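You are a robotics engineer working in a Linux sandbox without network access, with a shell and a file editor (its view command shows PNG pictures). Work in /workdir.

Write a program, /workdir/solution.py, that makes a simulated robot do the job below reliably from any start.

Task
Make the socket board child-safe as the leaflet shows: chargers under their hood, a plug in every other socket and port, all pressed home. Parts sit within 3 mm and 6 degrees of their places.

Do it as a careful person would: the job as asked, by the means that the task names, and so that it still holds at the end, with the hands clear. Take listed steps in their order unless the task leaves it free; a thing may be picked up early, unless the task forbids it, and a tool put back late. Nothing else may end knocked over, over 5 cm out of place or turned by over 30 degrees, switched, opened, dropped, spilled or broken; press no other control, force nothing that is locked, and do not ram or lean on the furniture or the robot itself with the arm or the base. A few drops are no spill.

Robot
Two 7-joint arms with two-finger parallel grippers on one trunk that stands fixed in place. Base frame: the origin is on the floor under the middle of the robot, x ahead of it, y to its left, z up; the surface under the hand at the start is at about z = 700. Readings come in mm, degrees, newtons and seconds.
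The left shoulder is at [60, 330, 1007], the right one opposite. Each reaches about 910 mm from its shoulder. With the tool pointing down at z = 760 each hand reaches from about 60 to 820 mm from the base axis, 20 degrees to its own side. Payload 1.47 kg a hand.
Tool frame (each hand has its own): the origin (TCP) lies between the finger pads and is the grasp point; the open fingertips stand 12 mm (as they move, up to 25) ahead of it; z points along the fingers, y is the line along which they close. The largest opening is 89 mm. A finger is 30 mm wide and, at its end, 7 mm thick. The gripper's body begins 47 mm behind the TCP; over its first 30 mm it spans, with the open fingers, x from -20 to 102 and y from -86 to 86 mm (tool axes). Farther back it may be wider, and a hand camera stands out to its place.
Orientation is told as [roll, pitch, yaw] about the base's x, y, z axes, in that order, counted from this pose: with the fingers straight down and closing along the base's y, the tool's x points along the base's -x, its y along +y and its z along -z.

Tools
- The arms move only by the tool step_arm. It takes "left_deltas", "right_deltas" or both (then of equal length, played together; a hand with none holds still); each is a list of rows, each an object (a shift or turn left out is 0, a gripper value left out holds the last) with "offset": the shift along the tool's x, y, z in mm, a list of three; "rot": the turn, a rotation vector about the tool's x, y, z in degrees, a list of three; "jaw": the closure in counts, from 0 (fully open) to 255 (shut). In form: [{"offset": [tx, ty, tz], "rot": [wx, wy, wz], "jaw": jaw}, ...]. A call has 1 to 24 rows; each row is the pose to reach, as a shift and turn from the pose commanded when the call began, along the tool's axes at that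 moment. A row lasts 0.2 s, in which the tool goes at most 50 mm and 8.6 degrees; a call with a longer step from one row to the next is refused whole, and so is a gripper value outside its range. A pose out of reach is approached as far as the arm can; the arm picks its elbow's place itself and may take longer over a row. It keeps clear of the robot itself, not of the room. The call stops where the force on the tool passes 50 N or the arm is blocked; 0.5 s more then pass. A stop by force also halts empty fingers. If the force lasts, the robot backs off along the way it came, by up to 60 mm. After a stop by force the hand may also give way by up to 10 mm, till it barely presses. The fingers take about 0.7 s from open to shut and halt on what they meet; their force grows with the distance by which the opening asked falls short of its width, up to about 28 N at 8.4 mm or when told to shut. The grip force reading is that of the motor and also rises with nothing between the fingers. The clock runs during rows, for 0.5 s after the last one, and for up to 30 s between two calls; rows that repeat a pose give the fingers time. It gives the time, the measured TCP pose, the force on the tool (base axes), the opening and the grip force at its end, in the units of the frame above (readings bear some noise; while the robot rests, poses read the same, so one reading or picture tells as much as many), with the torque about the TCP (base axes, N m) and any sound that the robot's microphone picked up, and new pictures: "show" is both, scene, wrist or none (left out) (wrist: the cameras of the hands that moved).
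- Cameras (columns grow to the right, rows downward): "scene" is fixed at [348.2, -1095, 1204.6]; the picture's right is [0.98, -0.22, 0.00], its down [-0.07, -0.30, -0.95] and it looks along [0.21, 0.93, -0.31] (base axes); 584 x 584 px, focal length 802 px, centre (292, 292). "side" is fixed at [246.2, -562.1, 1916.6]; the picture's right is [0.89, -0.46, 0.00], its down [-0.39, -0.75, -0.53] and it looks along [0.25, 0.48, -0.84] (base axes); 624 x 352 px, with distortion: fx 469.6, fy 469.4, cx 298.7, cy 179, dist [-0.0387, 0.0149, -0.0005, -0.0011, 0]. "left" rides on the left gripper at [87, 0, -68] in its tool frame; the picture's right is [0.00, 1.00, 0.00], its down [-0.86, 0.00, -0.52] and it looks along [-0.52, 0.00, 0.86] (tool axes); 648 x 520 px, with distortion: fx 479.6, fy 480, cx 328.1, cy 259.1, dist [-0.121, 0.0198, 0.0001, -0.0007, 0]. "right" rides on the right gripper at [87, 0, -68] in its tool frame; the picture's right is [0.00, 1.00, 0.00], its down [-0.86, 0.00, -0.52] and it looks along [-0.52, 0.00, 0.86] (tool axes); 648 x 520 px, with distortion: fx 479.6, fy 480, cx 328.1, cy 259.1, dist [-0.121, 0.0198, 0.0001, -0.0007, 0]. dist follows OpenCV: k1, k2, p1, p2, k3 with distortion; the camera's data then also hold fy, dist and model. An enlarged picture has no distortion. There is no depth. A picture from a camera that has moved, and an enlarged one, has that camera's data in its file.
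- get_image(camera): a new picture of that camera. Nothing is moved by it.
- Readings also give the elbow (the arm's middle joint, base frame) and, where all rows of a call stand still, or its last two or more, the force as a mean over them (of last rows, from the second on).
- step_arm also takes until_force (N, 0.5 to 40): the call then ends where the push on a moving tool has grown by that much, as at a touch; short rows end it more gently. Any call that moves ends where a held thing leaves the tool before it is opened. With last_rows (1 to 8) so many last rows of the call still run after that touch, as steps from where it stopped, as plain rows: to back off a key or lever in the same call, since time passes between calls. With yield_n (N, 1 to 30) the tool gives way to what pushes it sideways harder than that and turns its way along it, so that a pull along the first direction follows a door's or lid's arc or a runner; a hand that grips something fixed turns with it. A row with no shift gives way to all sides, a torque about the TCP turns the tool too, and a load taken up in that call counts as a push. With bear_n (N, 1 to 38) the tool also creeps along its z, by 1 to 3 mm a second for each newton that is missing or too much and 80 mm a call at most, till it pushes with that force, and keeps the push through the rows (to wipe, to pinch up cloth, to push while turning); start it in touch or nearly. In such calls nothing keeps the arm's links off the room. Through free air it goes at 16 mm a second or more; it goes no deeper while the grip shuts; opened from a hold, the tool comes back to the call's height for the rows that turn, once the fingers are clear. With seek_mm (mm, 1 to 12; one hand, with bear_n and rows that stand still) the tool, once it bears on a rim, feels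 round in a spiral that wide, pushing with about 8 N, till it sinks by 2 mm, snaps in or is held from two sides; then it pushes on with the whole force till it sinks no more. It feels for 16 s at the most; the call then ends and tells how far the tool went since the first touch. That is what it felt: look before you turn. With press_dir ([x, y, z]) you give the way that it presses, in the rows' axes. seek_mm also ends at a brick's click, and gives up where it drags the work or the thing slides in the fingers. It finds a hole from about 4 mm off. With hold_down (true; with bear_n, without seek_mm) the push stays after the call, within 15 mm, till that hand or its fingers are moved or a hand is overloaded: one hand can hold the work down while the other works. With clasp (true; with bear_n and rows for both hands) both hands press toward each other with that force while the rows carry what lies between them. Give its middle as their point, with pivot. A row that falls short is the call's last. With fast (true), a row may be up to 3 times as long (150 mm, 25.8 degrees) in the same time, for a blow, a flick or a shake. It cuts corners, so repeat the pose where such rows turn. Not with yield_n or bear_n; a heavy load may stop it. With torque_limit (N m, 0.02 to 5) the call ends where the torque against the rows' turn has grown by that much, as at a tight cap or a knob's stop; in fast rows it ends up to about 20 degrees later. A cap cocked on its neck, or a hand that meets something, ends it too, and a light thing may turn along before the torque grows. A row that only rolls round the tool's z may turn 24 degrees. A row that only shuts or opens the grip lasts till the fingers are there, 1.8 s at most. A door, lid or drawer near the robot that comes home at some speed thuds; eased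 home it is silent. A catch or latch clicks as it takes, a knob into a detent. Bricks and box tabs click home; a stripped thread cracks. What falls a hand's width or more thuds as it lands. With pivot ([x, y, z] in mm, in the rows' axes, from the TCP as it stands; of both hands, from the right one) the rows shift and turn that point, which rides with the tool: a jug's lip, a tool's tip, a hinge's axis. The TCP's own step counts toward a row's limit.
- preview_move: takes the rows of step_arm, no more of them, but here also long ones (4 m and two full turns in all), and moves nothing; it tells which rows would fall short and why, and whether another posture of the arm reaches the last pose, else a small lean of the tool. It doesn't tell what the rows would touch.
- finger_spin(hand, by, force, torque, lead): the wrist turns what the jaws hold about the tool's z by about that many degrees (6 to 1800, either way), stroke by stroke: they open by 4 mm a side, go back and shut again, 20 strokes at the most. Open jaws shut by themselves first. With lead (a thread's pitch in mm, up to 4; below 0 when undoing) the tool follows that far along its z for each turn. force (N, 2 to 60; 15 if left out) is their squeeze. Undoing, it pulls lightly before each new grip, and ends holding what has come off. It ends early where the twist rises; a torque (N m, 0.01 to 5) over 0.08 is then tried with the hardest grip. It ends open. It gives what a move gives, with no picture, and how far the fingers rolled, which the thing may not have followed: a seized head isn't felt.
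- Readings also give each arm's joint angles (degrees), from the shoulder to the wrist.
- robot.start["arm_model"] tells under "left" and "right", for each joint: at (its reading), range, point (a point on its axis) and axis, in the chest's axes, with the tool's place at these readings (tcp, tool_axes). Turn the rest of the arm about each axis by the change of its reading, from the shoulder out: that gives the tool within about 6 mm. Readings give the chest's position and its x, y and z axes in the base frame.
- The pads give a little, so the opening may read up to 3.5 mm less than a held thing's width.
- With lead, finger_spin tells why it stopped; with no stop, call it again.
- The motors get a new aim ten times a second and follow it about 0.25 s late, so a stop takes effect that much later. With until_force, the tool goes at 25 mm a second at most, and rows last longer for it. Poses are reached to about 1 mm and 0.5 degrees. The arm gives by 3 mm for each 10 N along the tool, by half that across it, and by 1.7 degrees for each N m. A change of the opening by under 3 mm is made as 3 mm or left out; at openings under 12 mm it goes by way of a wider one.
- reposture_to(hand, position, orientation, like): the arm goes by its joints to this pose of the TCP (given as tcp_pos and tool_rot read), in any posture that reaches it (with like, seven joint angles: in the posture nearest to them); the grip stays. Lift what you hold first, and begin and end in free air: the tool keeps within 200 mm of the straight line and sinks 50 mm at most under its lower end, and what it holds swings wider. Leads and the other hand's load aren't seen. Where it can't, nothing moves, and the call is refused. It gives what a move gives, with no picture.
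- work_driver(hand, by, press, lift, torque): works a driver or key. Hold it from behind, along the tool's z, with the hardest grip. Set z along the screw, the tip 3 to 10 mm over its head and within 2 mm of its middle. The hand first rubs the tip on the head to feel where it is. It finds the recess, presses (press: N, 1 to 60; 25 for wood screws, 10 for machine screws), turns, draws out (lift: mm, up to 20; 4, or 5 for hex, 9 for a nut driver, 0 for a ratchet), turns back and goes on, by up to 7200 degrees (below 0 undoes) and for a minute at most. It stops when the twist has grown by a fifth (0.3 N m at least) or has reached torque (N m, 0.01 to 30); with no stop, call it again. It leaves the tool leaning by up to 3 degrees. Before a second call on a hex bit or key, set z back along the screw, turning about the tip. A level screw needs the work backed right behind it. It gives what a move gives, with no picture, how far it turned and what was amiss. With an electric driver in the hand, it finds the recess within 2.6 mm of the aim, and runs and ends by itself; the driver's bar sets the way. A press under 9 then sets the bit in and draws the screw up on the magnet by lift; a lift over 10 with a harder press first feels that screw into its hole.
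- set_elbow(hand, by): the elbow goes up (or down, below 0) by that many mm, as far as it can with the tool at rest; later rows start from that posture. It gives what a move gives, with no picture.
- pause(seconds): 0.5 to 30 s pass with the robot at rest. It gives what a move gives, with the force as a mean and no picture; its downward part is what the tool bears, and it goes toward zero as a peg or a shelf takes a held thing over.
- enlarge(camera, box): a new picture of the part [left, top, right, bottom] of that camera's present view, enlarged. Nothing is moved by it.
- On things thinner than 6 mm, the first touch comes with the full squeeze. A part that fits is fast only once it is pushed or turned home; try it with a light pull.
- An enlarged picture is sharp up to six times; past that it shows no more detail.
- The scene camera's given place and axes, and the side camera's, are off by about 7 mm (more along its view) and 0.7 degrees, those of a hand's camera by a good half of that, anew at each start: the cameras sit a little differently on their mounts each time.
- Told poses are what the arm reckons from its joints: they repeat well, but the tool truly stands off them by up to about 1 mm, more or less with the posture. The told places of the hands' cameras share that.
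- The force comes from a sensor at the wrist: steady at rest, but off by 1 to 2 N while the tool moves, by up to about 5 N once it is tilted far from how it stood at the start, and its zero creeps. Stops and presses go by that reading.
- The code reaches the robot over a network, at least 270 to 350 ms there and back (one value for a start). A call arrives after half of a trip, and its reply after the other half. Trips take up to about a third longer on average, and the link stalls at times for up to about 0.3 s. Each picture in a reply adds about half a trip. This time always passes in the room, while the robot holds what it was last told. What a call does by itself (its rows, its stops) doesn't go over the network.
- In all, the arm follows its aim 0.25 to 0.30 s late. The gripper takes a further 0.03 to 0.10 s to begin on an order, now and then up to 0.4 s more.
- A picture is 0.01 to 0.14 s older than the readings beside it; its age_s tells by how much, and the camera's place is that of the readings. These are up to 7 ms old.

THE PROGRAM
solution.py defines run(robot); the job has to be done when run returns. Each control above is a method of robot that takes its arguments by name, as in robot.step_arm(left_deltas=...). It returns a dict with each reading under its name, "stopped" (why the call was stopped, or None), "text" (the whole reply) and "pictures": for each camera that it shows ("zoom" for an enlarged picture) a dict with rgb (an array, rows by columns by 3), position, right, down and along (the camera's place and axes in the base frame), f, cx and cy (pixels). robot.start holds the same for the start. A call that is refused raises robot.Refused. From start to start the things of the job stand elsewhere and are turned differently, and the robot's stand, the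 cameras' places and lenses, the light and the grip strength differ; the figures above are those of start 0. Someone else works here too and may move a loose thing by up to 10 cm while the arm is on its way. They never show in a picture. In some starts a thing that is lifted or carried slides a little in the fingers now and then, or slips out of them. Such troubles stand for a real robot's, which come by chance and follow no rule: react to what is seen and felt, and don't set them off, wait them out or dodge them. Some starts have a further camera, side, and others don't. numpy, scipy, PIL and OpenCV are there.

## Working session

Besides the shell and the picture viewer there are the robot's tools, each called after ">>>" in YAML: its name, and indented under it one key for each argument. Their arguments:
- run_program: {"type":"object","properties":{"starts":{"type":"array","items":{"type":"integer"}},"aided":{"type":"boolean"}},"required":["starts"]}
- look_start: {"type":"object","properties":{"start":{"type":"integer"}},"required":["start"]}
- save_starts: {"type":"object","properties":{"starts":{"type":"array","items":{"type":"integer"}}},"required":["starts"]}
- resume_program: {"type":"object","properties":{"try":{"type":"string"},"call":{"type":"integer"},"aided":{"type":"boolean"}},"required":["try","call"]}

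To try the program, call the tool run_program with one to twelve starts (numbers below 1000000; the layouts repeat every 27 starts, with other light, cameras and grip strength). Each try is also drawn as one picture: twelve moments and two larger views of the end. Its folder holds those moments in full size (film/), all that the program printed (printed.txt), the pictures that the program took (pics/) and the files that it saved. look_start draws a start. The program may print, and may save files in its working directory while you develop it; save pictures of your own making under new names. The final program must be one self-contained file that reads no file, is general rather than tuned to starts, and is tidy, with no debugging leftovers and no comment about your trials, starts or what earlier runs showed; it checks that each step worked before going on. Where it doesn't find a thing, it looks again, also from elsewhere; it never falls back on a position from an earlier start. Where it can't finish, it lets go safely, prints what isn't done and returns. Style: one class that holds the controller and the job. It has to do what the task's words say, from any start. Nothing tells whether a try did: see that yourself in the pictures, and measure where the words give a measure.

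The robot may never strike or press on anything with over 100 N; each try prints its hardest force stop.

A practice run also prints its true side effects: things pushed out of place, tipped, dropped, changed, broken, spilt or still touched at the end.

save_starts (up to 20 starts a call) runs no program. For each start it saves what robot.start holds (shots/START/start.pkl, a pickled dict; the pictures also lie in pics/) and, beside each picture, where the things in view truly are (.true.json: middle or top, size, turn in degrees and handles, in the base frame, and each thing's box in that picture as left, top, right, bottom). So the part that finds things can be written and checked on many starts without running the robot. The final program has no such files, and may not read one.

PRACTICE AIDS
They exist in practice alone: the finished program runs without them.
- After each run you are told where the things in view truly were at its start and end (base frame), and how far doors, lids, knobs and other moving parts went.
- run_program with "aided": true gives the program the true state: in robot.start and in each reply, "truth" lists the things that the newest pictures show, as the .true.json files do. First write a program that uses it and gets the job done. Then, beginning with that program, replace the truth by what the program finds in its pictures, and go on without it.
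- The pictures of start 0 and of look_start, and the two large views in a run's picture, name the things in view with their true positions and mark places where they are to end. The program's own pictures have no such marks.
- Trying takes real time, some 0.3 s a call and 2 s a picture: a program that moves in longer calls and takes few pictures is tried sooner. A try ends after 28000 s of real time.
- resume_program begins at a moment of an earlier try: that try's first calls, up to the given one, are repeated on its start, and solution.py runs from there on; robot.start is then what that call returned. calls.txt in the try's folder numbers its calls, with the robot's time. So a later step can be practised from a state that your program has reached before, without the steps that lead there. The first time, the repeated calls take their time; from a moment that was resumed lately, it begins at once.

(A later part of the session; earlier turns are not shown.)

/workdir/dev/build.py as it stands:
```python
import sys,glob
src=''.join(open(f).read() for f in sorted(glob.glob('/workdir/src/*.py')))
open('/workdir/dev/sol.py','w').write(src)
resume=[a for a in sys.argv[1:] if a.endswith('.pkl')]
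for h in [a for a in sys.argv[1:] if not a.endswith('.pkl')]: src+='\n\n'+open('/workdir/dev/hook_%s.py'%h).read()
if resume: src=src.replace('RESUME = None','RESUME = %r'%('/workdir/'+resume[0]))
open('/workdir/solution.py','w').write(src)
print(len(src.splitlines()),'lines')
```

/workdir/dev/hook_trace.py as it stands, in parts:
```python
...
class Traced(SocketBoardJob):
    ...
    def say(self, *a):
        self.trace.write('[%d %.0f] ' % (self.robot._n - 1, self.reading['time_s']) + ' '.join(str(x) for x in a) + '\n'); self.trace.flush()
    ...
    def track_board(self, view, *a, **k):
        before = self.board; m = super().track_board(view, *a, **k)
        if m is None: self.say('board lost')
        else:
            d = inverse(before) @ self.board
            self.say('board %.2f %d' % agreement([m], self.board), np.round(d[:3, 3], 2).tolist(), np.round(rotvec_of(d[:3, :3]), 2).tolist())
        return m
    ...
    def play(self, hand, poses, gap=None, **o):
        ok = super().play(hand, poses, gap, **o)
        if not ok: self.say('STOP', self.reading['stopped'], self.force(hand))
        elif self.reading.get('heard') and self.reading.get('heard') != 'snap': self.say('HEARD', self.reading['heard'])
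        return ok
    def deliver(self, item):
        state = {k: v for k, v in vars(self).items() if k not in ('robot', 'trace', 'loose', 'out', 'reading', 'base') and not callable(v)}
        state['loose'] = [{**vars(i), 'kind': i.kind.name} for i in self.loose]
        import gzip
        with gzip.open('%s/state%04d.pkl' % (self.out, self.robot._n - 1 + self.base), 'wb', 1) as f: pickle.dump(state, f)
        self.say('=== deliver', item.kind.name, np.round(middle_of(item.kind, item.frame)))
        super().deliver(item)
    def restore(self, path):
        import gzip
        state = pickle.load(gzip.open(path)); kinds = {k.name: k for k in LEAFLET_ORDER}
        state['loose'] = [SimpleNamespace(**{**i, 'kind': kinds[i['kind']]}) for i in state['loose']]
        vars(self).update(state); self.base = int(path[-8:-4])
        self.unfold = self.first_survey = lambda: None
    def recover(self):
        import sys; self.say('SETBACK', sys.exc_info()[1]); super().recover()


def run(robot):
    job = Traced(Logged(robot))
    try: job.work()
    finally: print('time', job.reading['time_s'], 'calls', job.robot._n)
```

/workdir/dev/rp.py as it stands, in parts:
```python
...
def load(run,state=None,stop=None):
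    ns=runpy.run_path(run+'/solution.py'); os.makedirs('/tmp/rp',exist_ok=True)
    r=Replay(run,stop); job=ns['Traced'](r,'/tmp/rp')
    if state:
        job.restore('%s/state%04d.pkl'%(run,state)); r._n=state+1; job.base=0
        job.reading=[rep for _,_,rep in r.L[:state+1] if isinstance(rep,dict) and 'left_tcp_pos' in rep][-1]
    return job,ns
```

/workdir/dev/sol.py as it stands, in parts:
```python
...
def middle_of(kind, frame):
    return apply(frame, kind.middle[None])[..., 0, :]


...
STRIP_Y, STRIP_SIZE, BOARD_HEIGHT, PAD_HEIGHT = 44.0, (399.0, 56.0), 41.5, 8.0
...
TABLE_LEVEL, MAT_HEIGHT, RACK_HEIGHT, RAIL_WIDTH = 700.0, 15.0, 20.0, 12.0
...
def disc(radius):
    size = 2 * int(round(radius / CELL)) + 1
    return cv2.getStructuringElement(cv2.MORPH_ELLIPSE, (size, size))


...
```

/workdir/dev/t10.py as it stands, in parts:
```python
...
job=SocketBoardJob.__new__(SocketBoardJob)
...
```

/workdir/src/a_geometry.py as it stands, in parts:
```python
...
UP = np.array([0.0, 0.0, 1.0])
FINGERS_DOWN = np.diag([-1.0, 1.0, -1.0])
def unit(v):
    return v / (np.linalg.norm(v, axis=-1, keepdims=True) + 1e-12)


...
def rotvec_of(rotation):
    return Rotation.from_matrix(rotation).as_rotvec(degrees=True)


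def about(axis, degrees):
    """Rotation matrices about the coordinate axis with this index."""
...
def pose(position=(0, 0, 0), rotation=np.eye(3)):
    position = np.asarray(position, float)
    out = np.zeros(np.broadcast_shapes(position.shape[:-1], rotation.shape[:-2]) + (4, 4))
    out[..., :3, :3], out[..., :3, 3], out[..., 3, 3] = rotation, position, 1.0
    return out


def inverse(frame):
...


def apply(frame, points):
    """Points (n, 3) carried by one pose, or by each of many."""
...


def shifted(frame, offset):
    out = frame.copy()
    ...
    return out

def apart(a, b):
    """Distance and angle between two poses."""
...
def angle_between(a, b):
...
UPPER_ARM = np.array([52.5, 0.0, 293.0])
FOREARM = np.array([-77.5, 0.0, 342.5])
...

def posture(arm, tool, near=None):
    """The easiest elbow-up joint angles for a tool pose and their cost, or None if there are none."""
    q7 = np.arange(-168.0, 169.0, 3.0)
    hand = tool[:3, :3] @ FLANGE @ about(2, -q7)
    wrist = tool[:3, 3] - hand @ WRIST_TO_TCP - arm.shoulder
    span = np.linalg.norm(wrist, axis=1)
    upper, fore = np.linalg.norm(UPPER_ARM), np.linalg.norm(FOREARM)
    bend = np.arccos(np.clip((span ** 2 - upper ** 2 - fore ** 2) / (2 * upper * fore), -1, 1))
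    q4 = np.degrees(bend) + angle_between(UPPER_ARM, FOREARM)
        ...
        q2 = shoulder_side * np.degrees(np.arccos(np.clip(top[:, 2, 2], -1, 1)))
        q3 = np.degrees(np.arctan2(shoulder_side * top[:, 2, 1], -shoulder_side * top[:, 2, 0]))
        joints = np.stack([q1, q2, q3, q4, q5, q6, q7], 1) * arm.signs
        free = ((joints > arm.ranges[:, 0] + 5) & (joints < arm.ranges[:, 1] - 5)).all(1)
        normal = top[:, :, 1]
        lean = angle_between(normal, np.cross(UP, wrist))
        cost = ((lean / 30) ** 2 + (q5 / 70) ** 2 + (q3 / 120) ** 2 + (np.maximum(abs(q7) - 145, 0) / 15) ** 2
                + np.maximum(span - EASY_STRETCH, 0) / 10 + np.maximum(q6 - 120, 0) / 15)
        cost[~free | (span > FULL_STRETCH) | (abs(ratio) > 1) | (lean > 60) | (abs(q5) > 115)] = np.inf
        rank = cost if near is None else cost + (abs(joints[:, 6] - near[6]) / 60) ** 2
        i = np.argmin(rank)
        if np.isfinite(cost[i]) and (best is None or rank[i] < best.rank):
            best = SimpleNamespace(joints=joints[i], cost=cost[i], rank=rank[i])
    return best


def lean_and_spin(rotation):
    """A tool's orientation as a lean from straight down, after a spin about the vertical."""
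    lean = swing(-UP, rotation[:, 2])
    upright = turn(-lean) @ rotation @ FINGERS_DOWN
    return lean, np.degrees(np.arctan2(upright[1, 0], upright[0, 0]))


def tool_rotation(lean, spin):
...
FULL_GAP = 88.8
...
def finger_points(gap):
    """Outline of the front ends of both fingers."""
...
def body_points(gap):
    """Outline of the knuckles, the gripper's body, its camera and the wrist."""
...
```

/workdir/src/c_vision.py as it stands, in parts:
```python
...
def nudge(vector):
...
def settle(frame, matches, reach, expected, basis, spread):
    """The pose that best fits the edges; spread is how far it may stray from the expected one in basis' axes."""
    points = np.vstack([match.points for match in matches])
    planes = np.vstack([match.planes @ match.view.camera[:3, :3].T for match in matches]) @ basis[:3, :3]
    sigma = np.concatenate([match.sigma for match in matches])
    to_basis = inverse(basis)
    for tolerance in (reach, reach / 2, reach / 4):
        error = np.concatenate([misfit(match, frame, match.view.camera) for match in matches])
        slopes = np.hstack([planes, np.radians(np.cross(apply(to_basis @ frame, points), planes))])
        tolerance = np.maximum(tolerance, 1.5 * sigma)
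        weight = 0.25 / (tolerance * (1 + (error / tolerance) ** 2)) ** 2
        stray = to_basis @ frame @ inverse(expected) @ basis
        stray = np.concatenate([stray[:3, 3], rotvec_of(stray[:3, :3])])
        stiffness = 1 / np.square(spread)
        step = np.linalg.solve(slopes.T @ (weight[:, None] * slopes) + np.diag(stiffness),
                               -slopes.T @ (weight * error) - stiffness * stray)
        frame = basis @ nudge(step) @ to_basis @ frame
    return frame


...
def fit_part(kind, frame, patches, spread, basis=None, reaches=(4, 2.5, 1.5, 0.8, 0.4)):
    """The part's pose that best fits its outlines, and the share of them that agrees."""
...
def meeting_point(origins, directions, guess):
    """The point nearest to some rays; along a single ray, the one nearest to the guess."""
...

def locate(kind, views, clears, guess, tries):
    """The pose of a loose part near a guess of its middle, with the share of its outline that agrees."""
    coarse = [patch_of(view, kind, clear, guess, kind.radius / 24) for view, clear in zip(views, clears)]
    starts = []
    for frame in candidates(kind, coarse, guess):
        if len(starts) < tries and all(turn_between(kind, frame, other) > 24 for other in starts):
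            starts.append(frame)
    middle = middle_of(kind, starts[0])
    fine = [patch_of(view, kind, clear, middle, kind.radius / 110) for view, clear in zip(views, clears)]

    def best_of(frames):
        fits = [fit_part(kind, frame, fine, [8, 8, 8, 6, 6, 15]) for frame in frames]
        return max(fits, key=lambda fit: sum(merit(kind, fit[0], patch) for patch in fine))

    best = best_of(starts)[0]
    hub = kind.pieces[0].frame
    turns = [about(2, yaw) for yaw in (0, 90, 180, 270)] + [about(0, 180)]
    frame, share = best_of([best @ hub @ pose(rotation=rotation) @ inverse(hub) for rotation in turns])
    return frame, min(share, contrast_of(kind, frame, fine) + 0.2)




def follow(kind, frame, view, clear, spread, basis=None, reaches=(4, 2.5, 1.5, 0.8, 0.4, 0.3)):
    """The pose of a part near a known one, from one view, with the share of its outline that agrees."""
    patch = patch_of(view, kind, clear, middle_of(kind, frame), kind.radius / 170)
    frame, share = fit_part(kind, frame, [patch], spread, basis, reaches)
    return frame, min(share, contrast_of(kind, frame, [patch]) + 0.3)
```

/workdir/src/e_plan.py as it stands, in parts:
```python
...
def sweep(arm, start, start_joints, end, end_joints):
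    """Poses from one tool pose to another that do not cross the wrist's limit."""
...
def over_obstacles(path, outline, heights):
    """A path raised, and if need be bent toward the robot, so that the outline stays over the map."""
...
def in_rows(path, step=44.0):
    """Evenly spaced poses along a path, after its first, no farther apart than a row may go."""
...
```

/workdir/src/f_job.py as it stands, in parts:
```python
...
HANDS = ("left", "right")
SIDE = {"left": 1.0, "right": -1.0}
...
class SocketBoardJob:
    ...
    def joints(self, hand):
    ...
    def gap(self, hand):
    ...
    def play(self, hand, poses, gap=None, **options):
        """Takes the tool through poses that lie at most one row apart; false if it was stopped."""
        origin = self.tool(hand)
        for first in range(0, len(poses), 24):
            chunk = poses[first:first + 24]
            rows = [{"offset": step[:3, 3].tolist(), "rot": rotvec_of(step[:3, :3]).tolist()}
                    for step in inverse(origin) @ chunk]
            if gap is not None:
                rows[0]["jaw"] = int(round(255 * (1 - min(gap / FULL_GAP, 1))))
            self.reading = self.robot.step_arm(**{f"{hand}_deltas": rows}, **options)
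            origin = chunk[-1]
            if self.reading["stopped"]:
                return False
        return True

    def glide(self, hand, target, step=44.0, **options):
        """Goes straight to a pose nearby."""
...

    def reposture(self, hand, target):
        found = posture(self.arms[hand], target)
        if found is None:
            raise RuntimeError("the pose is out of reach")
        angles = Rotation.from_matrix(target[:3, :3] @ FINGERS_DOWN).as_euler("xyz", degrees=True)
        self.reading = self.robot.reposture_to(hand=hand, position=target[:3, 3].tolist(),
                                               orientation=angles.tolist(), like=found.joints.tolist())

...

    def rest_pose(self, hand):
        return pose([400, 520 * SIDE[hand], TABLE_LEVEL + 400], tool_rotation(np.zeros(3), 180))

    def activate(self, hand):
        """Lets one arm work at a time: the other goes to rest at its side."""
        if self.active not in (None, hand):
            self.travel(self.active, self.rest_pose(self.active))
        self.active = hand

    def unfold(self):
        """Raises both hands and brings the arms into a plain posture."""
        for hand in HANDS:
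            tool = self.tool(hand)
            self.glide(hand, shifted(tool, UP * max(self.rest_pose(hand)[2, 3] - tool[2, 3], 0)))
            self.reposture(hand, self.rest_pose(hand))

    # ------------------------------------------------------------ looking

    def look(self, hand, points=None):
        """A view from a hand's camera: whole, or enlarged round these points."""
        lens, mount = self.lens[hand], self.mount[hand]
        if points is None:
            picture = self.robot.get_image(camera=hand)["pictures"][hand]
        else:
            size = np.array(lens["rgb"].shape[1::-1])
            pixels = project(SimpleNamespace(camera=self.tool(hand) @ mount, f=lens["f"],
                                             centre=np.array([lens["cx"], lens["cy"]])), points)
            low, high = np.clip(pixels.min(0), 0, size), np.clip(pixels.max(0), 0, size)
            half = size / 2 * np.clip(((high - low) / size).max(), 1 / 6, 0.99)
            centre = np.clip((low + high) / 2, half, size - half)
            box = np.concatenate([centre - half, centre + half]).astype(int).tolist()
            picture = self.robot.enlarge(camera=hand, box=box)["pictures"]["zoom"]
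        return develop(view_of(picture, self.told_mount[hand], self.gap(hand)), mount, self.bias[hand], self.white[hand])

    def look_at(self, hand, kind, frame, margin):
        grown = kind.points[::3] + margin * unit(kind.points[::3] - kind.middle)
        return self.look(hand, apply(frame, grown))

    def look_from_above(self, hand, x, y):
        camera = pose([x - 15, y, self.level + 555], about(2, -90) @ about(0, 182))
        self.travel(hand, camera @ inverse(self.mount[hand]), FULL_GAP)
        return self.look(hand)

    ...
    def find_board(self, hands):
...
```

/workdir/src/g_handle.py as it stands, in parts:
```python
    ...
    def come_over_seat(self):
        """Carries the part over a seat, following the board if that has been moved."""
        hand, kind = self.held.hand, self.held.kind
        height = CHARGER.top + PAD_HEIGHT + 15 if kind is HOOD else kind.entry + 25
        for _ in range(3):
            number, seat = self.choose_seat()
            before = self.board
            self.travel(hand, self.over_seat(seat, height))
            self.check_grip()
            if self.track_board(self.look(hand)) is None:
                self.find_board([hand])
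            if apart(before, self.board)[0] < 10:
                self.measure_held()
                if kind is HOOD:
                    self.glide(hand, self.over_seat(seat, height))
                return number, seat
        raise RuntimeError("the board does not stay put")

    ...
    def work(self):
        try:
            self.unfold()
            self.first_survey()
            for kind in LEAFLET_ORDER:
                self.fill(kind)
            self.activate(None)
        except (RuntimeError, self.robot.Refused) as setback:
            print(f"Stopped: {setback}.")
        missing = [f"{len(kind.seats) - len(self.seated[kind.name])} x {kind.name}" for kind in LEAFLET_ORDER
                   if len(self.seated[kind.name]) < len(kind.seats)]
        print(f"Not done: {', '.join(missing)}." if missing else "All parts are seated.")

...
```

```bash
cd /workdir/dev && python - <<'E'
from util import *
L=logs.load('../runs/014_start11')
for c,(name,kw,rep) in enumerate(L):
    if name=='reposture_to':
        h=kw['hand']; prev=[r for _,_,r in L[:c] if isinstance(r,dict) and 'left_tcp_pos' in r][-1]
        print(c,h,np.round(prev[h+'_tcp_pos']),np.round(prev[h+'_joint angles']),'->',np.round(kw['position']),np.round(kw['like']),rep if isinstance(rep,str) else (np.round(rep[h+'_joint angles']),round(rep['time_s']-prev['time_s'],1)))
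n=0
for c,(name,kw,rep) in enumerate(L):
    if isinstance(rep,dict):
        t=[l for l in rep.get('text','').split('\n') if ':' not in l or 'reach' in l]
        if t and name=='step_arm':
            h='left' if 'left_deltas' in kw else 'right'
            print(c,t[0][:110],np.round(rep[h+'_joint angles']).astype(int)); n+=1
            if n>28: break
E
```

```text
2 left [ 414.  207. 1100.] [  38.  -21.  -15.  115.   -6.   85. -156.] -> [ 400.  520. 1100.] [-33. -17.   3. 112.   1.  84. -30.] (array([-31., -17.,   2., 112.,   1.,  85., -30.]), 3.7)
4 right [ 436. -156. 1100.] [  86.  -21.  -50.  107.  -16.   86. -141.] -> [ 400. -520. 1100.] [-33. -17.   3. 112.   1.  84. -30.] (array([-31., -17.,   1., 112.,   0.,  85., -30.]), 3.6)
971 left [ 640.   11. 1024.] [174. -64. -86.  60. -77. 101.  59.] -> [520. 250. 965.] [-66.  -1.  75. 118.   1.  63.   9.] REFUSED it found no way there; nothing moved
990 left [ 647.   -5. 1022.] [174. -68. -80.  66. -90. 102.  67.] -> [520. 250. 965.] [-66.  -1.  75. 118.   1.  63.   9.] (array([-42.,  -0.,  52., 117.,   0.,  63.,  10.]), 5.9)
1229 right [ 603.    1. 1010.] [175. -58. -92.  73. -82. 103.  36.] -> [ 520. -250.  965.] [-65.  -1.  75. 118.   1.  63.   9.] (array([-56.,  -1.,  66., 118.,   1.,  63.,  10.]), 5.8)
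1258 right [ 631. -389. 1011.] [ -96.   77.   95.  126.  -75.   28. -175.] -> [ 520. -250.  965.] [-65.  -1.  75. 118.   1.  63.   9.] (array([-64.,  -1.,  74., 118.,   1.,  63.,  10.]), 4.7)
1272 right [ 633. -384. 1024.] [ -95.   81.   99.  125.  -79.   34. -175.] -> [ 520. -250.  965.] [-65.  -1.  75. 118.   1.  63.   9.] (array([-63.,  -0.,  73., 117.,   0.,  63.,  10.]), 4.8)
1286 right [ 633. -382. 1023.] [ -95.   80.   98.  125.  -78.   33. -175.] -> [ 520. -250.  965.] [-65.  -1.  75. 118.   1.  63.   9.] (array([-64.,  -1.,  74., 118.,   1.,  63.,   9.]), 4.8)
1311 right [ 633. -384. 1012.] [ -95.   78.   97.  125.  -76.   31. -175.] -> [ 520. -250.  965.] [-65.  -1.  75. 118.   1.  63.   9.] (array([-62.,  -1.,  71., 118.,   2.,  62.,   9.]), 5.5)
1325 right [ 635. -383. 1024.] [ -95.   81.   98.  125.  -79.   33. -175.] -> [ 520. -250.  965.] [-65.  -1.  75. 118.   1.  63.   9.] (array([-65.,  -1.,  74., 118.,   1.,  63.,   9.]), 4.9)
1339 right [ 633. -383. 1021.] [ -95.   82.   99.  125.  -80.   34. -175.] -> [ 520. -250.  965.] [-65.  -1.  75. 118.   1.  63.   9.] (array([-65.,  -2.,  75., 118.,   2.,  62.,   8.]), 4.8)
1353 right [ 635. -384. 1023.] [ -95.   81.   99.  125.  -78.   34. -175.] -> [ 520. -250.  965.] [-65.  -1.  75. 118.   1.  63.   9.] (array([-64.,  -1.,  73., 118.,   1.,  63.,   9.]), 5.5)
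1384 right [ 635. -382. 1010.] [ -95.   78.   96.  125.  -77.   30. -175.] -> [ 520. -250.  965.] [-65.  -1.  75. 118.   1.  63.   9.] (array([-65.,  -1.,  74., 118.,   1.,  63.,   9.]), 4.6)
1398 right [ 634. -382. 1022.] [ -95.   80.   98.  125.  -78.   33. -176.] -> [ 520. -250.  965.] [-65.  -1.  75. 118.   1.  63.   9.] (array([-62.,  -1.,  72., 118.,   1.,  63.,   9.]), 4.7)
1412 right [ 633. -383. 1020.] [ -95.   81.   98.  125.  -79.   33. -175.] -> [ 520. -250.  965.] [-65.  -1.  75. 118.   1.  63.   9.] (array([-64.,  -2.,  73., 118.,   2.,  63.,   8.]), 4.7)
1426 right [ 633. -383. 1020.] [ -95.   82.   99.  125.  -79.   34. -176.] -> [ 520. -250.  965.] [-65.  -1.  75. 118.   1.  63.   9.] (array([-64.,  -1.,  73., 118.,   1.,  63.,   9.]), 4.7)
1440 right [ 633. -383. 1020.] [ -95.   81.   98.  125.  -79.   34. -175.] -> [ 520. -250.  965.] [-65.  -1.  75. 118.   1.  63.   9.] (array([-63.,  -1.,  72., 118.,   1.,  63.,   9.]), 4.7)
968 left hand out of reach, approached as far as the arm can: row 14 (row 14: joint 1 at its end (1 is at the shou [176 -79 -94  58 -87  87  57]
969 left hand out of reach, approached as far as the arm can: row 1 (row 1: joint 1 at its end (1 is at the should [176 -79 -94  58 -87  87  57]
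987 left hand out of reach, approached as far as the arm can: row 14 (row 14: joint 1 at its end (1 is at the shou [176 -81 -92  63 -97  86  65]
988 left hand out of reach, approached as far as the arm can: row 1 (row 1: joint 1 at its end (1 is at the should [176 -82 -90  63 -99  87  65]
1226 right hand out of reach, approached as far as the arm can: row 9 (row 9: joint 1 at its end (1 is at the shoul [175 -71 -91  74 -95 101  38]
1227 right hand out of reach, approached as far as the arm can: row 1 (row 1: joint 1 at its end (1 is at the shoul [176 -71 -91  74 -95 101  38]
1228 right hand out of reach, approached as far as the arm can: row 3 (row 3: joint 1 at its end (1 is at the shoul [175 -58 -92  73 -82 103  36]
1255 right hand out of reach, approached as far as the arm can: row 19 (row 19: joint 7 at its end (1 is at the sho [ -82   88   74  111  -91   16 -175]
1256 right hand out of reach, approached as far as the arm can: row 1 (row 1: joint 7 at its end (1 is at the shoul [ -81   86   72  112  -91   14 -174]
1260 right hand out of reach, approached as far as the arm can: row 5 (row 5: joint 7 at its end (1 is at the shoul [ -81   86   73  112  -89   14 -176]
1269 right hand out of reach, approached as far as the arm can: row 22 (row 22: joint 7 at its end (1 is at the sho [ -78   78   70  112  -86   10 -175]
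1270 right hand out of reach, approached as far as the arm can: row 1 (row 1: joint 7 at its end (1 is at the shoul [ -80   83   73  112  -91   13 -175]
1274 right hand out of reach, approached as far as the arm can: row 5 (row 5: joint 7 at its end (1 is at the shoul [ -82   86   73  113  -90   15 -175]
1283 right hand out of reach, approached as far as the arm can: row 22 (row 22: joint 7 at its end (1 is at the sho [ -80   83   73  112  -91   14 -175]
1284 right hand out of reach, approached as far as the arm can: row 1 (row 1: joint 7 at its end (1 is at the shoul [ -80   83   73  112  -90   14 -175]
1288 right hand out of reach, approached as far as the arm can: row 5 (row 5: joint 7 at its end (1 is at the shoul [ -81   86   73  112  -90   15 -176]
1308 right hand out of reach, approached as far as the arm can: row 20 (row 20: joint 7 at its end (1 is at the sho [ -80   86   73  111  -91   16 -175]
1309 right hand out of reach, approached as far as the arm can: row 1 (row 1: joint 7 at its end (1 is at the shoul [ -80   86   73  111  -91   16 -175]
1313 right hand out of reach, approached as far as the arm can: row 5 (row 5: joint 7 at its end (1 is at the shoul [ -82   88   74  113  -91   18 -175]
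1322 right hand out of reach, approached as far as the arm can: row 22 (row 22: joint 7 at its end (1 is at the sho [ -80   82   72  112  -90   12 -175]
1323 right hand out of reach, approached as far as the arm can: row 1 (row 1: joint 7 at its end (1 is at the shoul [ -80   84   73  112  -92   13 -174]
1327 right hand out of reach, approached as far as the arm can: row 5 (row 5: joint 7 at its end (1 is at the shoul [ -81   83   72  113  -88   13 -175]
1336 right hand out of reach, approached as far as the arm can: row 22 (row 22: joint 7 at its end (1 is at the sho [ -80   82   72  112  -89   12 -176]
1337 right hand out of reach, approached as far as the arm can: row 1 (row 1: joint 7 at its end (1 is at the shoul [ -80   82   71  112  -91   11 -175]
1341 right hand out of reach, approached as far as the arm can: row 5 (row 5: joint 7 at its end (1 is at the shoul [ -81   85   73  113  -89   14 -176]
1350 right hand out of reach, approached as far as the arm can: row 22 (row 22: joint 7 at its end (1 is at the sho [ -78   78   70  112  -87    8 -175]
1351 right hand out of reach, approached as far as the arm can: row 1 (row 1: joint 7 at its end (1 is at the shoul [ -80   83   73  112  -91   13 -174]
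1355 right hand out of reach, approached as far as the arm can: row 5 (row 5: joint 7 at its end (1 is at the shoul [ -82   87   74  112  -91   16 -176]
1381 right hand out of reach, approached as far as the arm can: row 20 (row 20: joint 7 at its end (1 is at the sho [ -79   84   72  111  -90   13 -175]
```

```bash
cd /workdir && python - <<'E'
import re
def sub(f,a,b,n=1):
    s=open(f).read(); assert s.count(a)>=1,(f,a); open(f,'w').write(s.replace(a,b) if n==0 else s.replace(a,b,n))
# 1 orthonormal frames
sub('src/c_vision.py','''        frame = basis @ nudge(step) @ to_basis @ frame
    return frame
''','''        frame = basis @ nudge(step) @ to_basis @ frame
    return pose(frame[:3, 3], Rotation.from_matrix(frame[:3, :3]).as_matrix())
''')
# 4 reconcile views
sub('src/c_vision.py','''def locate(kind''','''def reconcile(kind, frame, patches):
    """Shifts the patches' cameras, within the arm's error, so that all see the part's middle at one point."""
    middles = np.array([middle_of(kind, fit_part(kind, frame, [patch], [2, 2, 2, 4, 4, 4])[0]) for patch in patches])
    origins = np.array([patch.camera[:3, 3] for patch in patches])
    directions = unit(middles - origins)
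    common = meeting_point(origins, directions, middle_of(kind, frame))
    for patch, miss, direction in zip(patches, common - origins, directions):
        patch.camera = shifted(patch.camera, np.clip(miss - (miss @ direction) * direction, -1.5, 1.5))


def locate(kind''')
sub('src/c_vision.py','''    best = best_of(starts)[0]
''','''    best = best_of(starts)[0]
    reconcile(kind, best, fine)
''')
sub('src/c_vision.py','''+ 0.2)




def follow''','''+ 0.2)


def follow''')
# 3 plain postures only
sub('src/a_geometry.py','''(lean > 60) | (abs(q5) > 115)] = np.inf''','''(lean > 50) | (abs(q5) > 105) | (q6 < 12)] = np.inf''')
sub('src/a_geometry.py','''def posture(arm, tool, near=None):''','''def posture(arm, tool):''')
sub('src/a_geometry.py','''        rank = cost if near is None else cost + (abs(joints[:, 6] - near[6]) / 60) ** 2
        i = np.argmin(rank)
        if np.isfinite(cost[i]) and (best is None or rank[i] < best.rank):
            best = SimpleNamespace(joints=joints[i], cost=cost[i], rank=rank[i])
''','''        i = np.argmin(cost)
        if np.isfinite(cost[i]) and (best is None or cost[i] < best.cost):
            best = SimpleNamespace(joints=joints[i], cost=cost[i], lean=lean[i])
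''')
sub('src/a_geometry.py','''def lean_and_spin(''','''def elbow_lean(arm, joints):
    """How far the plane of the arm leans from the upright at these joint angles."""
    q1, q2, q3, q4 = (joints * arm.signs)[:4]
    top = about(2, q1) @ about(1, q2) @ about(2, q3)
    return angle_between(top[:, 1], np.cross(UP, top @ (UPPER_ARM + about(1, q4) @ FOREARM)))


def lean_and_spin(''')
s=open('src/f_job.py').read()
a=s.index('    def reposture(self'); b=s.index('    # ------------------------------------------------------------ looking')
s=s[:a]+'''    def rest_pose(self, hand):
        return pose([400, 520 * SIDE[hand], TABLE_LEVEL + 400], tool_rotation(np.zeros(3), 180))

    def straighten(self, hand):
        """Raises a hand into free air and brings its arm to rest, in a plain posture."""
        rest = self.rest_pose(hand)
        angles = Rotation.from_matrix(rest[:3, :3] @ FINGERS_DOWN).as_euler("xyz", degrees=True)
        for _ in range(3):
            tool = self.tool(hand)
            way = (rest - tool)[:3, 3]
            if way[2] > 30:
                self.play(hand, in_rows(np.array([tool, shifted(tool, way * [0.1, 0, 0.3]),
                                                  shifted(tool, way * [0.5, 0.3, 0.9])])))
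            try:
                self.reading = self.robot.reposture_to(hand=hand, position=rest[:3, 3].tolist(), orientation=angles.tolist(),
                                                       like=posture(self.arms[hand], rest).joints.tolist())
                return
            except self.robot.Refused:
                self.glide(hand, shifted(self.tool(hand), (rest - self.tool(hand))[:3, 3] / 2))
        raise RuntimeError("the arm finds no way to its rest")

    def route(self, hand, target, goal, gap):
        """Rows that lead to a pose over whatever stands in the way, and no higher; None if the arm can't follow."""
        widest = float(np.ceil(max(self.gap(hand), gap or 0)))
        outline = [finger_points(widest), body_points(widest)]
        if self.held is not None:
            outline.append(apply(self.held.frame, self.held.kind.points[::4]))
        heights = cv2.dilate(np.maximum(self.heights(), self.level + BOARD_HEIGHT + 8), disc(22)) + 16
        start = self.tool(hand)
        path = over_obstacles(sweep(self.arms[hand], start, self.joints(hand), target, goal.joints),
                              np.vstack(outline), heights)
        legs = [np.array([start, path[0]]), path, np.array([path[-1], target])]
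        poses = np.concatenate([in_rows(leg) for leg in legs if len(leg) > 2 or apart(*leg)[0] > 1])
        samples = poses[::-1][::len(poses) // 25 + 1][::-1]
        preview = self.robot.preview_move(**{f"{hand}_deltas": rows_of(start, samples)})
        return poses if "every row is in reach" in preview["text"] else None

    def travel(self, hand, target, gap=None):
        """Goes to a pose anywhere over the table, by way of the rest if the arm is or would get twisted."""
        self.activate(hand)
        arm = self.arms[hand]
        goal = posture(arm, target)
        if goal is None:
            raise RuntimeError("the pose is out of reach")
        twisted = abs(self.joints(hand)[1]) > 25 and abs(self.joints(hand)[2]) > 95
        poses = None if twisted else self.route(hand, target, goal, gap)
        if poses is None:
            self.straighten(hand)
            poses = self.route(hand, target, goal, gap)
        if poses is None:
            raise RuntimeError("the arm finds no way to the pose")
        if not self.play(hand, poses, gap):
            raise RuntimeError(f"the move was stopped: {self.reading['stopped']}")
        if elbow_lean(arm, self.joints(hand)) > goal.lean + 22:
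            self.reading = self.robot.set_elbow(hand=hand, by=150)
        distance, angle = apart(self.tool(hand), target)
        if distance > 5 or angle > 2.5:
            raise RuntimeError("the arm does not get to the pose")

    def activate(self, hand):
        """Lets one arm work at a time: the other goes to rest at its side."""
        if self.active not in (None, hand):
            self.straighten(self.active)
        self.active = hand

'''+s[b:]
s=s.replace('''            rows = [{"offset": step[:3, 3].tolist(), "rot": rotvec_of(step[:3, :3]).tolist()}
                    for step in inverse(origin) @ chunk]
''','''            rows = rows_of(origin, chunk)
''')
s=s.replace('''self.travel(hand, camera @ inverse(self.mount[hand]), FULL_GAP)''','''self.travel(hand, camera @ inverse(self.mount[hand]), None if self.held else FULL_GAP)''')
open('src/f_job.py','w').write(s)
sub('src/g_handle.py','''            self.unfold()
''','''            for hand in HANDS:
                self.straighten(hand)
''')
open('src/e_plan.py','a').write('''def rows_of(origin, poses):
    return [{"offset": step[:3, 3].tolist(), "rot": rotvec_of(step[:3, :3]).tolist()} for step in inverse(origin) @ poses]


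''')
sub('src/g_handle.py','''            if self.track_board(self.look(hand)) is None:
                self.find_board([hand])
            if apart(before, self.board)[0] < 10:
''','''            if self.track_board(self.look(hand)) is None:
                self.find_board([hand])
            elif apart(before, self.board)[0] < 10:
''')
sub('dev/hook_trace.py','''        self.unfold = self.first_survey = lambda: None
''','''        self.first_survey = lambda: None; self.skip = 2
''')
sub('dev/hook_trace.py','''    def recover(self):
        import sys; self.say('SETBACK', sys.exc_info()[1]); super().recover()
''','''    skip = 0; fails = 0
    def straighten(self, hand):
        if self.skip: self.skip -= 1; return
        before = self.joints(hand); super().straighten(hand); self.say('straighten', hand, np.round(before))
    def route(self, *a):
        r = super().route(*a)
        if r is None: self.say('NO ROUTE', np.round(self.joints(a[0])), np.round(a[2].joints))
        return r
    def recover(self):
        import sys; self.say('SETBACK', sys.exc_info()[1]); self.fails += 1
        if self.fails >= MOST_FAILS: raise SystemExit_('too many setbacks')
        super().recover()


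MOST_FAILS = 4
class SystemExit_(Exception): pass
''')
sub('dev/hook_trace.py','''    try: job.work()
''','''    try: job.work()
    except SystemExit_: print('aborted')
''')
sub('dev/hook_trace.py',"'reading', 'base')","'reading', 'base', 'skip', 'fails')")
E
tail -22 src/e_plan.py; python dev/build.py log trace; cat dev/t10.py; cat dev/t7.py
```

```text
        bent = shifted(path, np.outer(np.sin(np.linspace(0, np.pi, len(path))), [-pull, 0, 0]))
        need = maximum_filter1d(np.maximum(-headroom(heights, bent, outline), 0), 5)
        lift = np.minimum(np.maximum.accumulate(need), np.maximum.accumulate(need[::-1])[::-1])
        options.append((lift.max() + 0.3 * pull, shifted(bent, np.outer(lift, UP))))
    return min(options, key=lambda option: option[0])[1]


def in_rows(path, step=44.0):
    """Evenly spaced poses along a path, after its first, no farther apart than a row may go."""
    rotations = Rotation.from_matrix(path[:, :3, :3])
    turns = np.degrees((rotations[:-1].inv() * rotations[1:]).magnitude())
    effort = np.maximum(np.linalg.norm(np.diff(path[:, :3, 3], axis=0), axis=1) / step, turns / 7.8) + 1e-6
    effort = np.append(0, np.cumsum(effort))
    stops = np.linspace(0, effort[-1], int(effort[-1]) + 2)[1:]
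    return pose(np.column_stack([np.interp(stops, effort, values) for values in path[:, :3, 3].T]),
                Slerp(effort, rotations)(stops).as_matrix())


def rows_of(origin, poses):
    return [{"offset": step[:3, 3].tolist(), "rot": rotvec_of(step[:3, :3]).tolist()} for step in inverse(origin) @ poses]


1905 lines
from util import *
W=pickle.load(open('dev/world11.pkl','rb'))
job=SocketBoardJob.__new__(SocketBoardJob)
job.__dict__.update(W); job.seated={k.name:{} for k in LEAFLET_ORDER}
job.loose=[SimpleNamespace(kind=KIND[n],frame=f) for n,f in W['loose']]
D,V=load_sets('runs/012_start11')
for name,frame,calls in D['sets']:
    kind=KIND[name]; vs=[V[c] for c in calls]
    item=min(job.loose,key=lambda i:np.linalg.norm(middle_of(i.kind,i.frame)-middle_of(kind,frame)))
    item.frame,a=locate(kind,vs[:2],[v.clear for v in vs[:2]],middle_of(kind,frame),10)
    t=time.time()
    c=plan(job.arms,kind,item.frame,job.free_seats(kind),margins_of(prop_up(job.heights(item),kind,item.frame)),job.mat,job.level,[])
    print(name,describe(kind,item.frame),'%.2f'%a,'%.1fs'%(time.time()-t),None if c is None else (c.hand,c.width,c.skew,c.seat,round(float(c.cost),1),'pitch %.0f'%angle_between(c.grasp[:3,2],-UP),'picktilt %.0f'%angle_between((item.frame@c.grasp)[:3,2],-UP),describe(kind,c.end),c.grasp[:3,3]))
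from util import *
run=sys.argv[1]
D,V=load_sets(run)
print(D['board'][:3,3],rotvec_of(D['board'][:3,:3]))
ims=[]
for name,frame,calls in D['sets']:
    kind=KIND[name]; vs=[V[c] for c in calls]
    t=time.time(); f,a=locate(kind,vs[:2],[v.clear for v in vs[:2]],middle_of(kind,frame),10)
    print(name,describe(kind,frame),'->',describe(kind,f),'%.2f %.1fs'%(a,time.time()-t))
    for v in vs[:3]:
        im,cv=cutview(v,middle_of(kind,f),kind.radius*1.15,240); draw(im,cv,kind,f); ims.append(label(im,'%.2f'%a))
tile(ims,8)
```

```bash
cd /workdir && python dev/t10.py
```

```text
three-pin plug [753.8 373.9 738.9] tilt 1 yaw -53 0.90 1.1s ('left', np.float64(12.0), 0, 5, 1.7, 'pitch 8', 'picktilt 8', '[ 525.2 -122.1  760.1] tilt 0 yaw -173', array([-2.88,  0.  , 31.9 ]))
three-pin plug [824.7 422.  739.1] tilt 0 yaw -72 0.92 0.6s ('left', np.float64(24.0), 0, 3, 4.0, 'pitch 23', 'picktilt 23', '[ 636.3 -107.9  760.5] tilt 0 yaw -173', array([ 0.  , -3.44, 33.99]))
three-pin plug [871.1 307.5 738.7] tilt 0 yaw -172 0.93 0.6s ('left', np.float64(12.0), 0, 2, 5.1, 'pitch 30', 'picktilt 30', '[ 691.8 -100.7  760.7] tilt 0 yaw -173', array([ 7.24,  0.  , 34.55]))
three-pin plug [624.6 145.1 738.7] tilt 1 yaw -5 0.91 0.6s ('left', np.float64(12.0), 0, 4, 1.4, 'pitch 0', 'picktilt 1', '[ 580.7 -115.   760.3] tilt 0 yaw -173', array([-0.  ,  0.  , 32.94]))
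three-pin plug [709.3 501.4 723.4] tilt 51 yaw -10 0.92 2.3s ('left', np.float64(24.0), 20, 3, 8.7, 'pitch 15', 'picktilt 41', '[ 636.3 -107.9  760.5] tilt 0 yaw -173', array([  0.  , -12.21,  32.39]))
three-pin plug [671.9 539.6 714.6] tilt 131 yaw 145 0.80 3.4s ('left', np.float64(36.0), 20, None, 16.2, 'pitch 127', 'picktilt 4', '[550. 180. 732.] tilt 62 yaw -30', array([  0.  , -19.63, -13.57]))
two-pin plug [ 549.  -246.3  740.9] tilt 1 yaw 90 0.86 1.0s ('right', np.float64(12.0), 0, 0, 1.1, 'pitch 0', 'picktilt 1', '[672.7 -14.6 761.8] tilt 0 yaw -173', array([-0.  ,  0.  , 29.94]))
two-pin plug [ 659.  -246.3  740.8] tilt 0 yaw 90 0.88 0.4s ('right', np.float64(12.0), 0, 0, 1.1, 'pitch 0', 'picktilt 0', '[672.7 -14.6 761.8] tilt 0 yaw -173', array([-0.  ,  0.  , 29.94]))
port plug [ 585.7 -321.7  741. ] tilt 3 yaw 90 0.79 1.0s ('right', np.float64(13.0), 0, 0, 1.5, 'pitch 0', 'picktilt 3', '[545.7 -30.9 761.3] tilt 0 yaw -173', array([ 0.  ,  0.  , 32.36]))
port plug [ 539.6 -321.4  740.8] tilt 2 yaw 89 0.73 0.4s ('right', np.float64(13.0), 0, 0, 1.5, 'pitch 0', 'picktilt 2', '[545.7 -30.9 761.3] tilt 0 yaw -173', array([ 0.  ,  0.  , 32.36]))
hood [ 856.1 -284.8  740.1] tilt 90 yaw 158 0.93 1.5s ('right', np.float64(56.6), 0, None, 12.0, 'pitch 90', 'picktilt 60', '[ 770.  -340.   779.5] tilt 90 yaw 30', array([51.26, 29.59, 28.3 ]))
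charger [663.4 405.1 756. ] tilt 1 yaw 90 0.69 1.8s ('left', np.float64(34.0), 0, 2, 1.2, 'pitch 15', 'picktilt 14', '[724.2  -8.  783.7] tilt 0 yaw 7', array([-7.16,  0.  , 46.74]))
charger [599.5 405.  755.7] tilt 1 yaw 90 0.69 1.0s ('left', np.float64(34.0), 0, 2, 1.3, 'pitch 15', 'picktilt 14', '[724.2  -8.  783.7] tilt 0 yaw 7', array([-7.16,  0.  , 46.74]))
```

>>> run_program:
  starts: [11]

```text
start 11: the program ran to its end; ended at 1117 s after 680 calls; force stops 0; side effects: sb big0 on the floor; picture: runs/016_start11/film.png
truly, at the start (base frame, mm): socket board middle [641.0, -74.0, 739.0], turned -173.0 degrees; wall charger middle [536.0, 405.0, 747.0], turned -90.0 degrees; wall charger middle [600.0, 405.0, 747.0], turned -90.0 degrees; wall charger middle [664.0, 405.0, 747.0], turned -90.0 degrees; three-pin safety plug middle [712.0, 498.0, 718.0], turned -10.0 degrees; three-pin safety plug middle [872.0, 307.0, 732.0], turned -173.0 degrees; three-pin safety plug middle [625.0, 145.0, 732.0], turned -5.0 degrees; three-pin safety plug middle [826.0, 422.0, 732.0], turned -72.0 degrees; three-pin safety plug middle [675.0, 543.0, 716.0], turned 145.0 degrees; three-pin safety plug middle [754.0, 374.0, 732.0], turned -53.0 degrees; two-pin safety plug middle [550.0, -245.0, 735.0], turned -90.0 degrees; two-pin safety plug middle [605.0, -245.0, 735.0], turned -90.0 degrees; two-pin safety plug middle [660.0, -245.0, 735.0], turned -90.0 degrees; port plug middle [541.0, -320.0, 738.0], turned -90.0 degrees; port plug middle [587.0, -320.0, 738.0], turned -90.0 degrees; port plug middle [633.0, -320.0, 738.0], turned -90.0 degrees
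truly, at the end (base frame, mm): socket board middle [627.0, -76.0, 739.0], turned -172.0 degrees; wall charger middle [536.0, 405.0, 747.0], turned -90.0 degrees; wall charger middle [600.0, 405.0, 747.0], turned -90.0 degrees; wall charger middle [664.0, 405.0, 747.0], turned -90.0 degrees; three-pin safety plug middle [1005.0, 1094.0, 17.0], turned -74.0 degrees; three-pin safety plug middle [679.0, -101.0, 756.0], turned -172.0 degrees; three-pin safety plug middle [568.0, -117.0, 756.0], turned -172.0 degrees; three-pin safety plug middle [624.0, -109.0, 756.0], turned -172.0 degrees; three-pin safety plug middle [241.0, -609.0, 716.0], turned -7.0 degrees; three-pin safety plug middle [513.0, -125.0, 755.0], turned -172.0 degrees; two-pin safety plug middle [659.0, -15.0, 757.0], turned 8.0 degrees; two-pin safety plug middle [617.0, -21.0, 756.0], turned 8.0 degrees; two-pin safety plug middle [576.0, -27.0, 756.0], turned 8.0 degrees; port plug middle [502.0, -37.0, 758.0], turned -171.0 degrees; port plug middle [443.0, -46.0, 758.0], turned -172.0 degrees; port plug middle [532.0, -33.0, 758.0], turned 8.0 degrees
Setback: the arm finds no way to its rest.
Setback: the arm finds no way to its rest.
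Setback: no free seat can be reached with the port plug held so.
Setback: the port plug is not seated.
aborted
time 1117.2 calls 681
```

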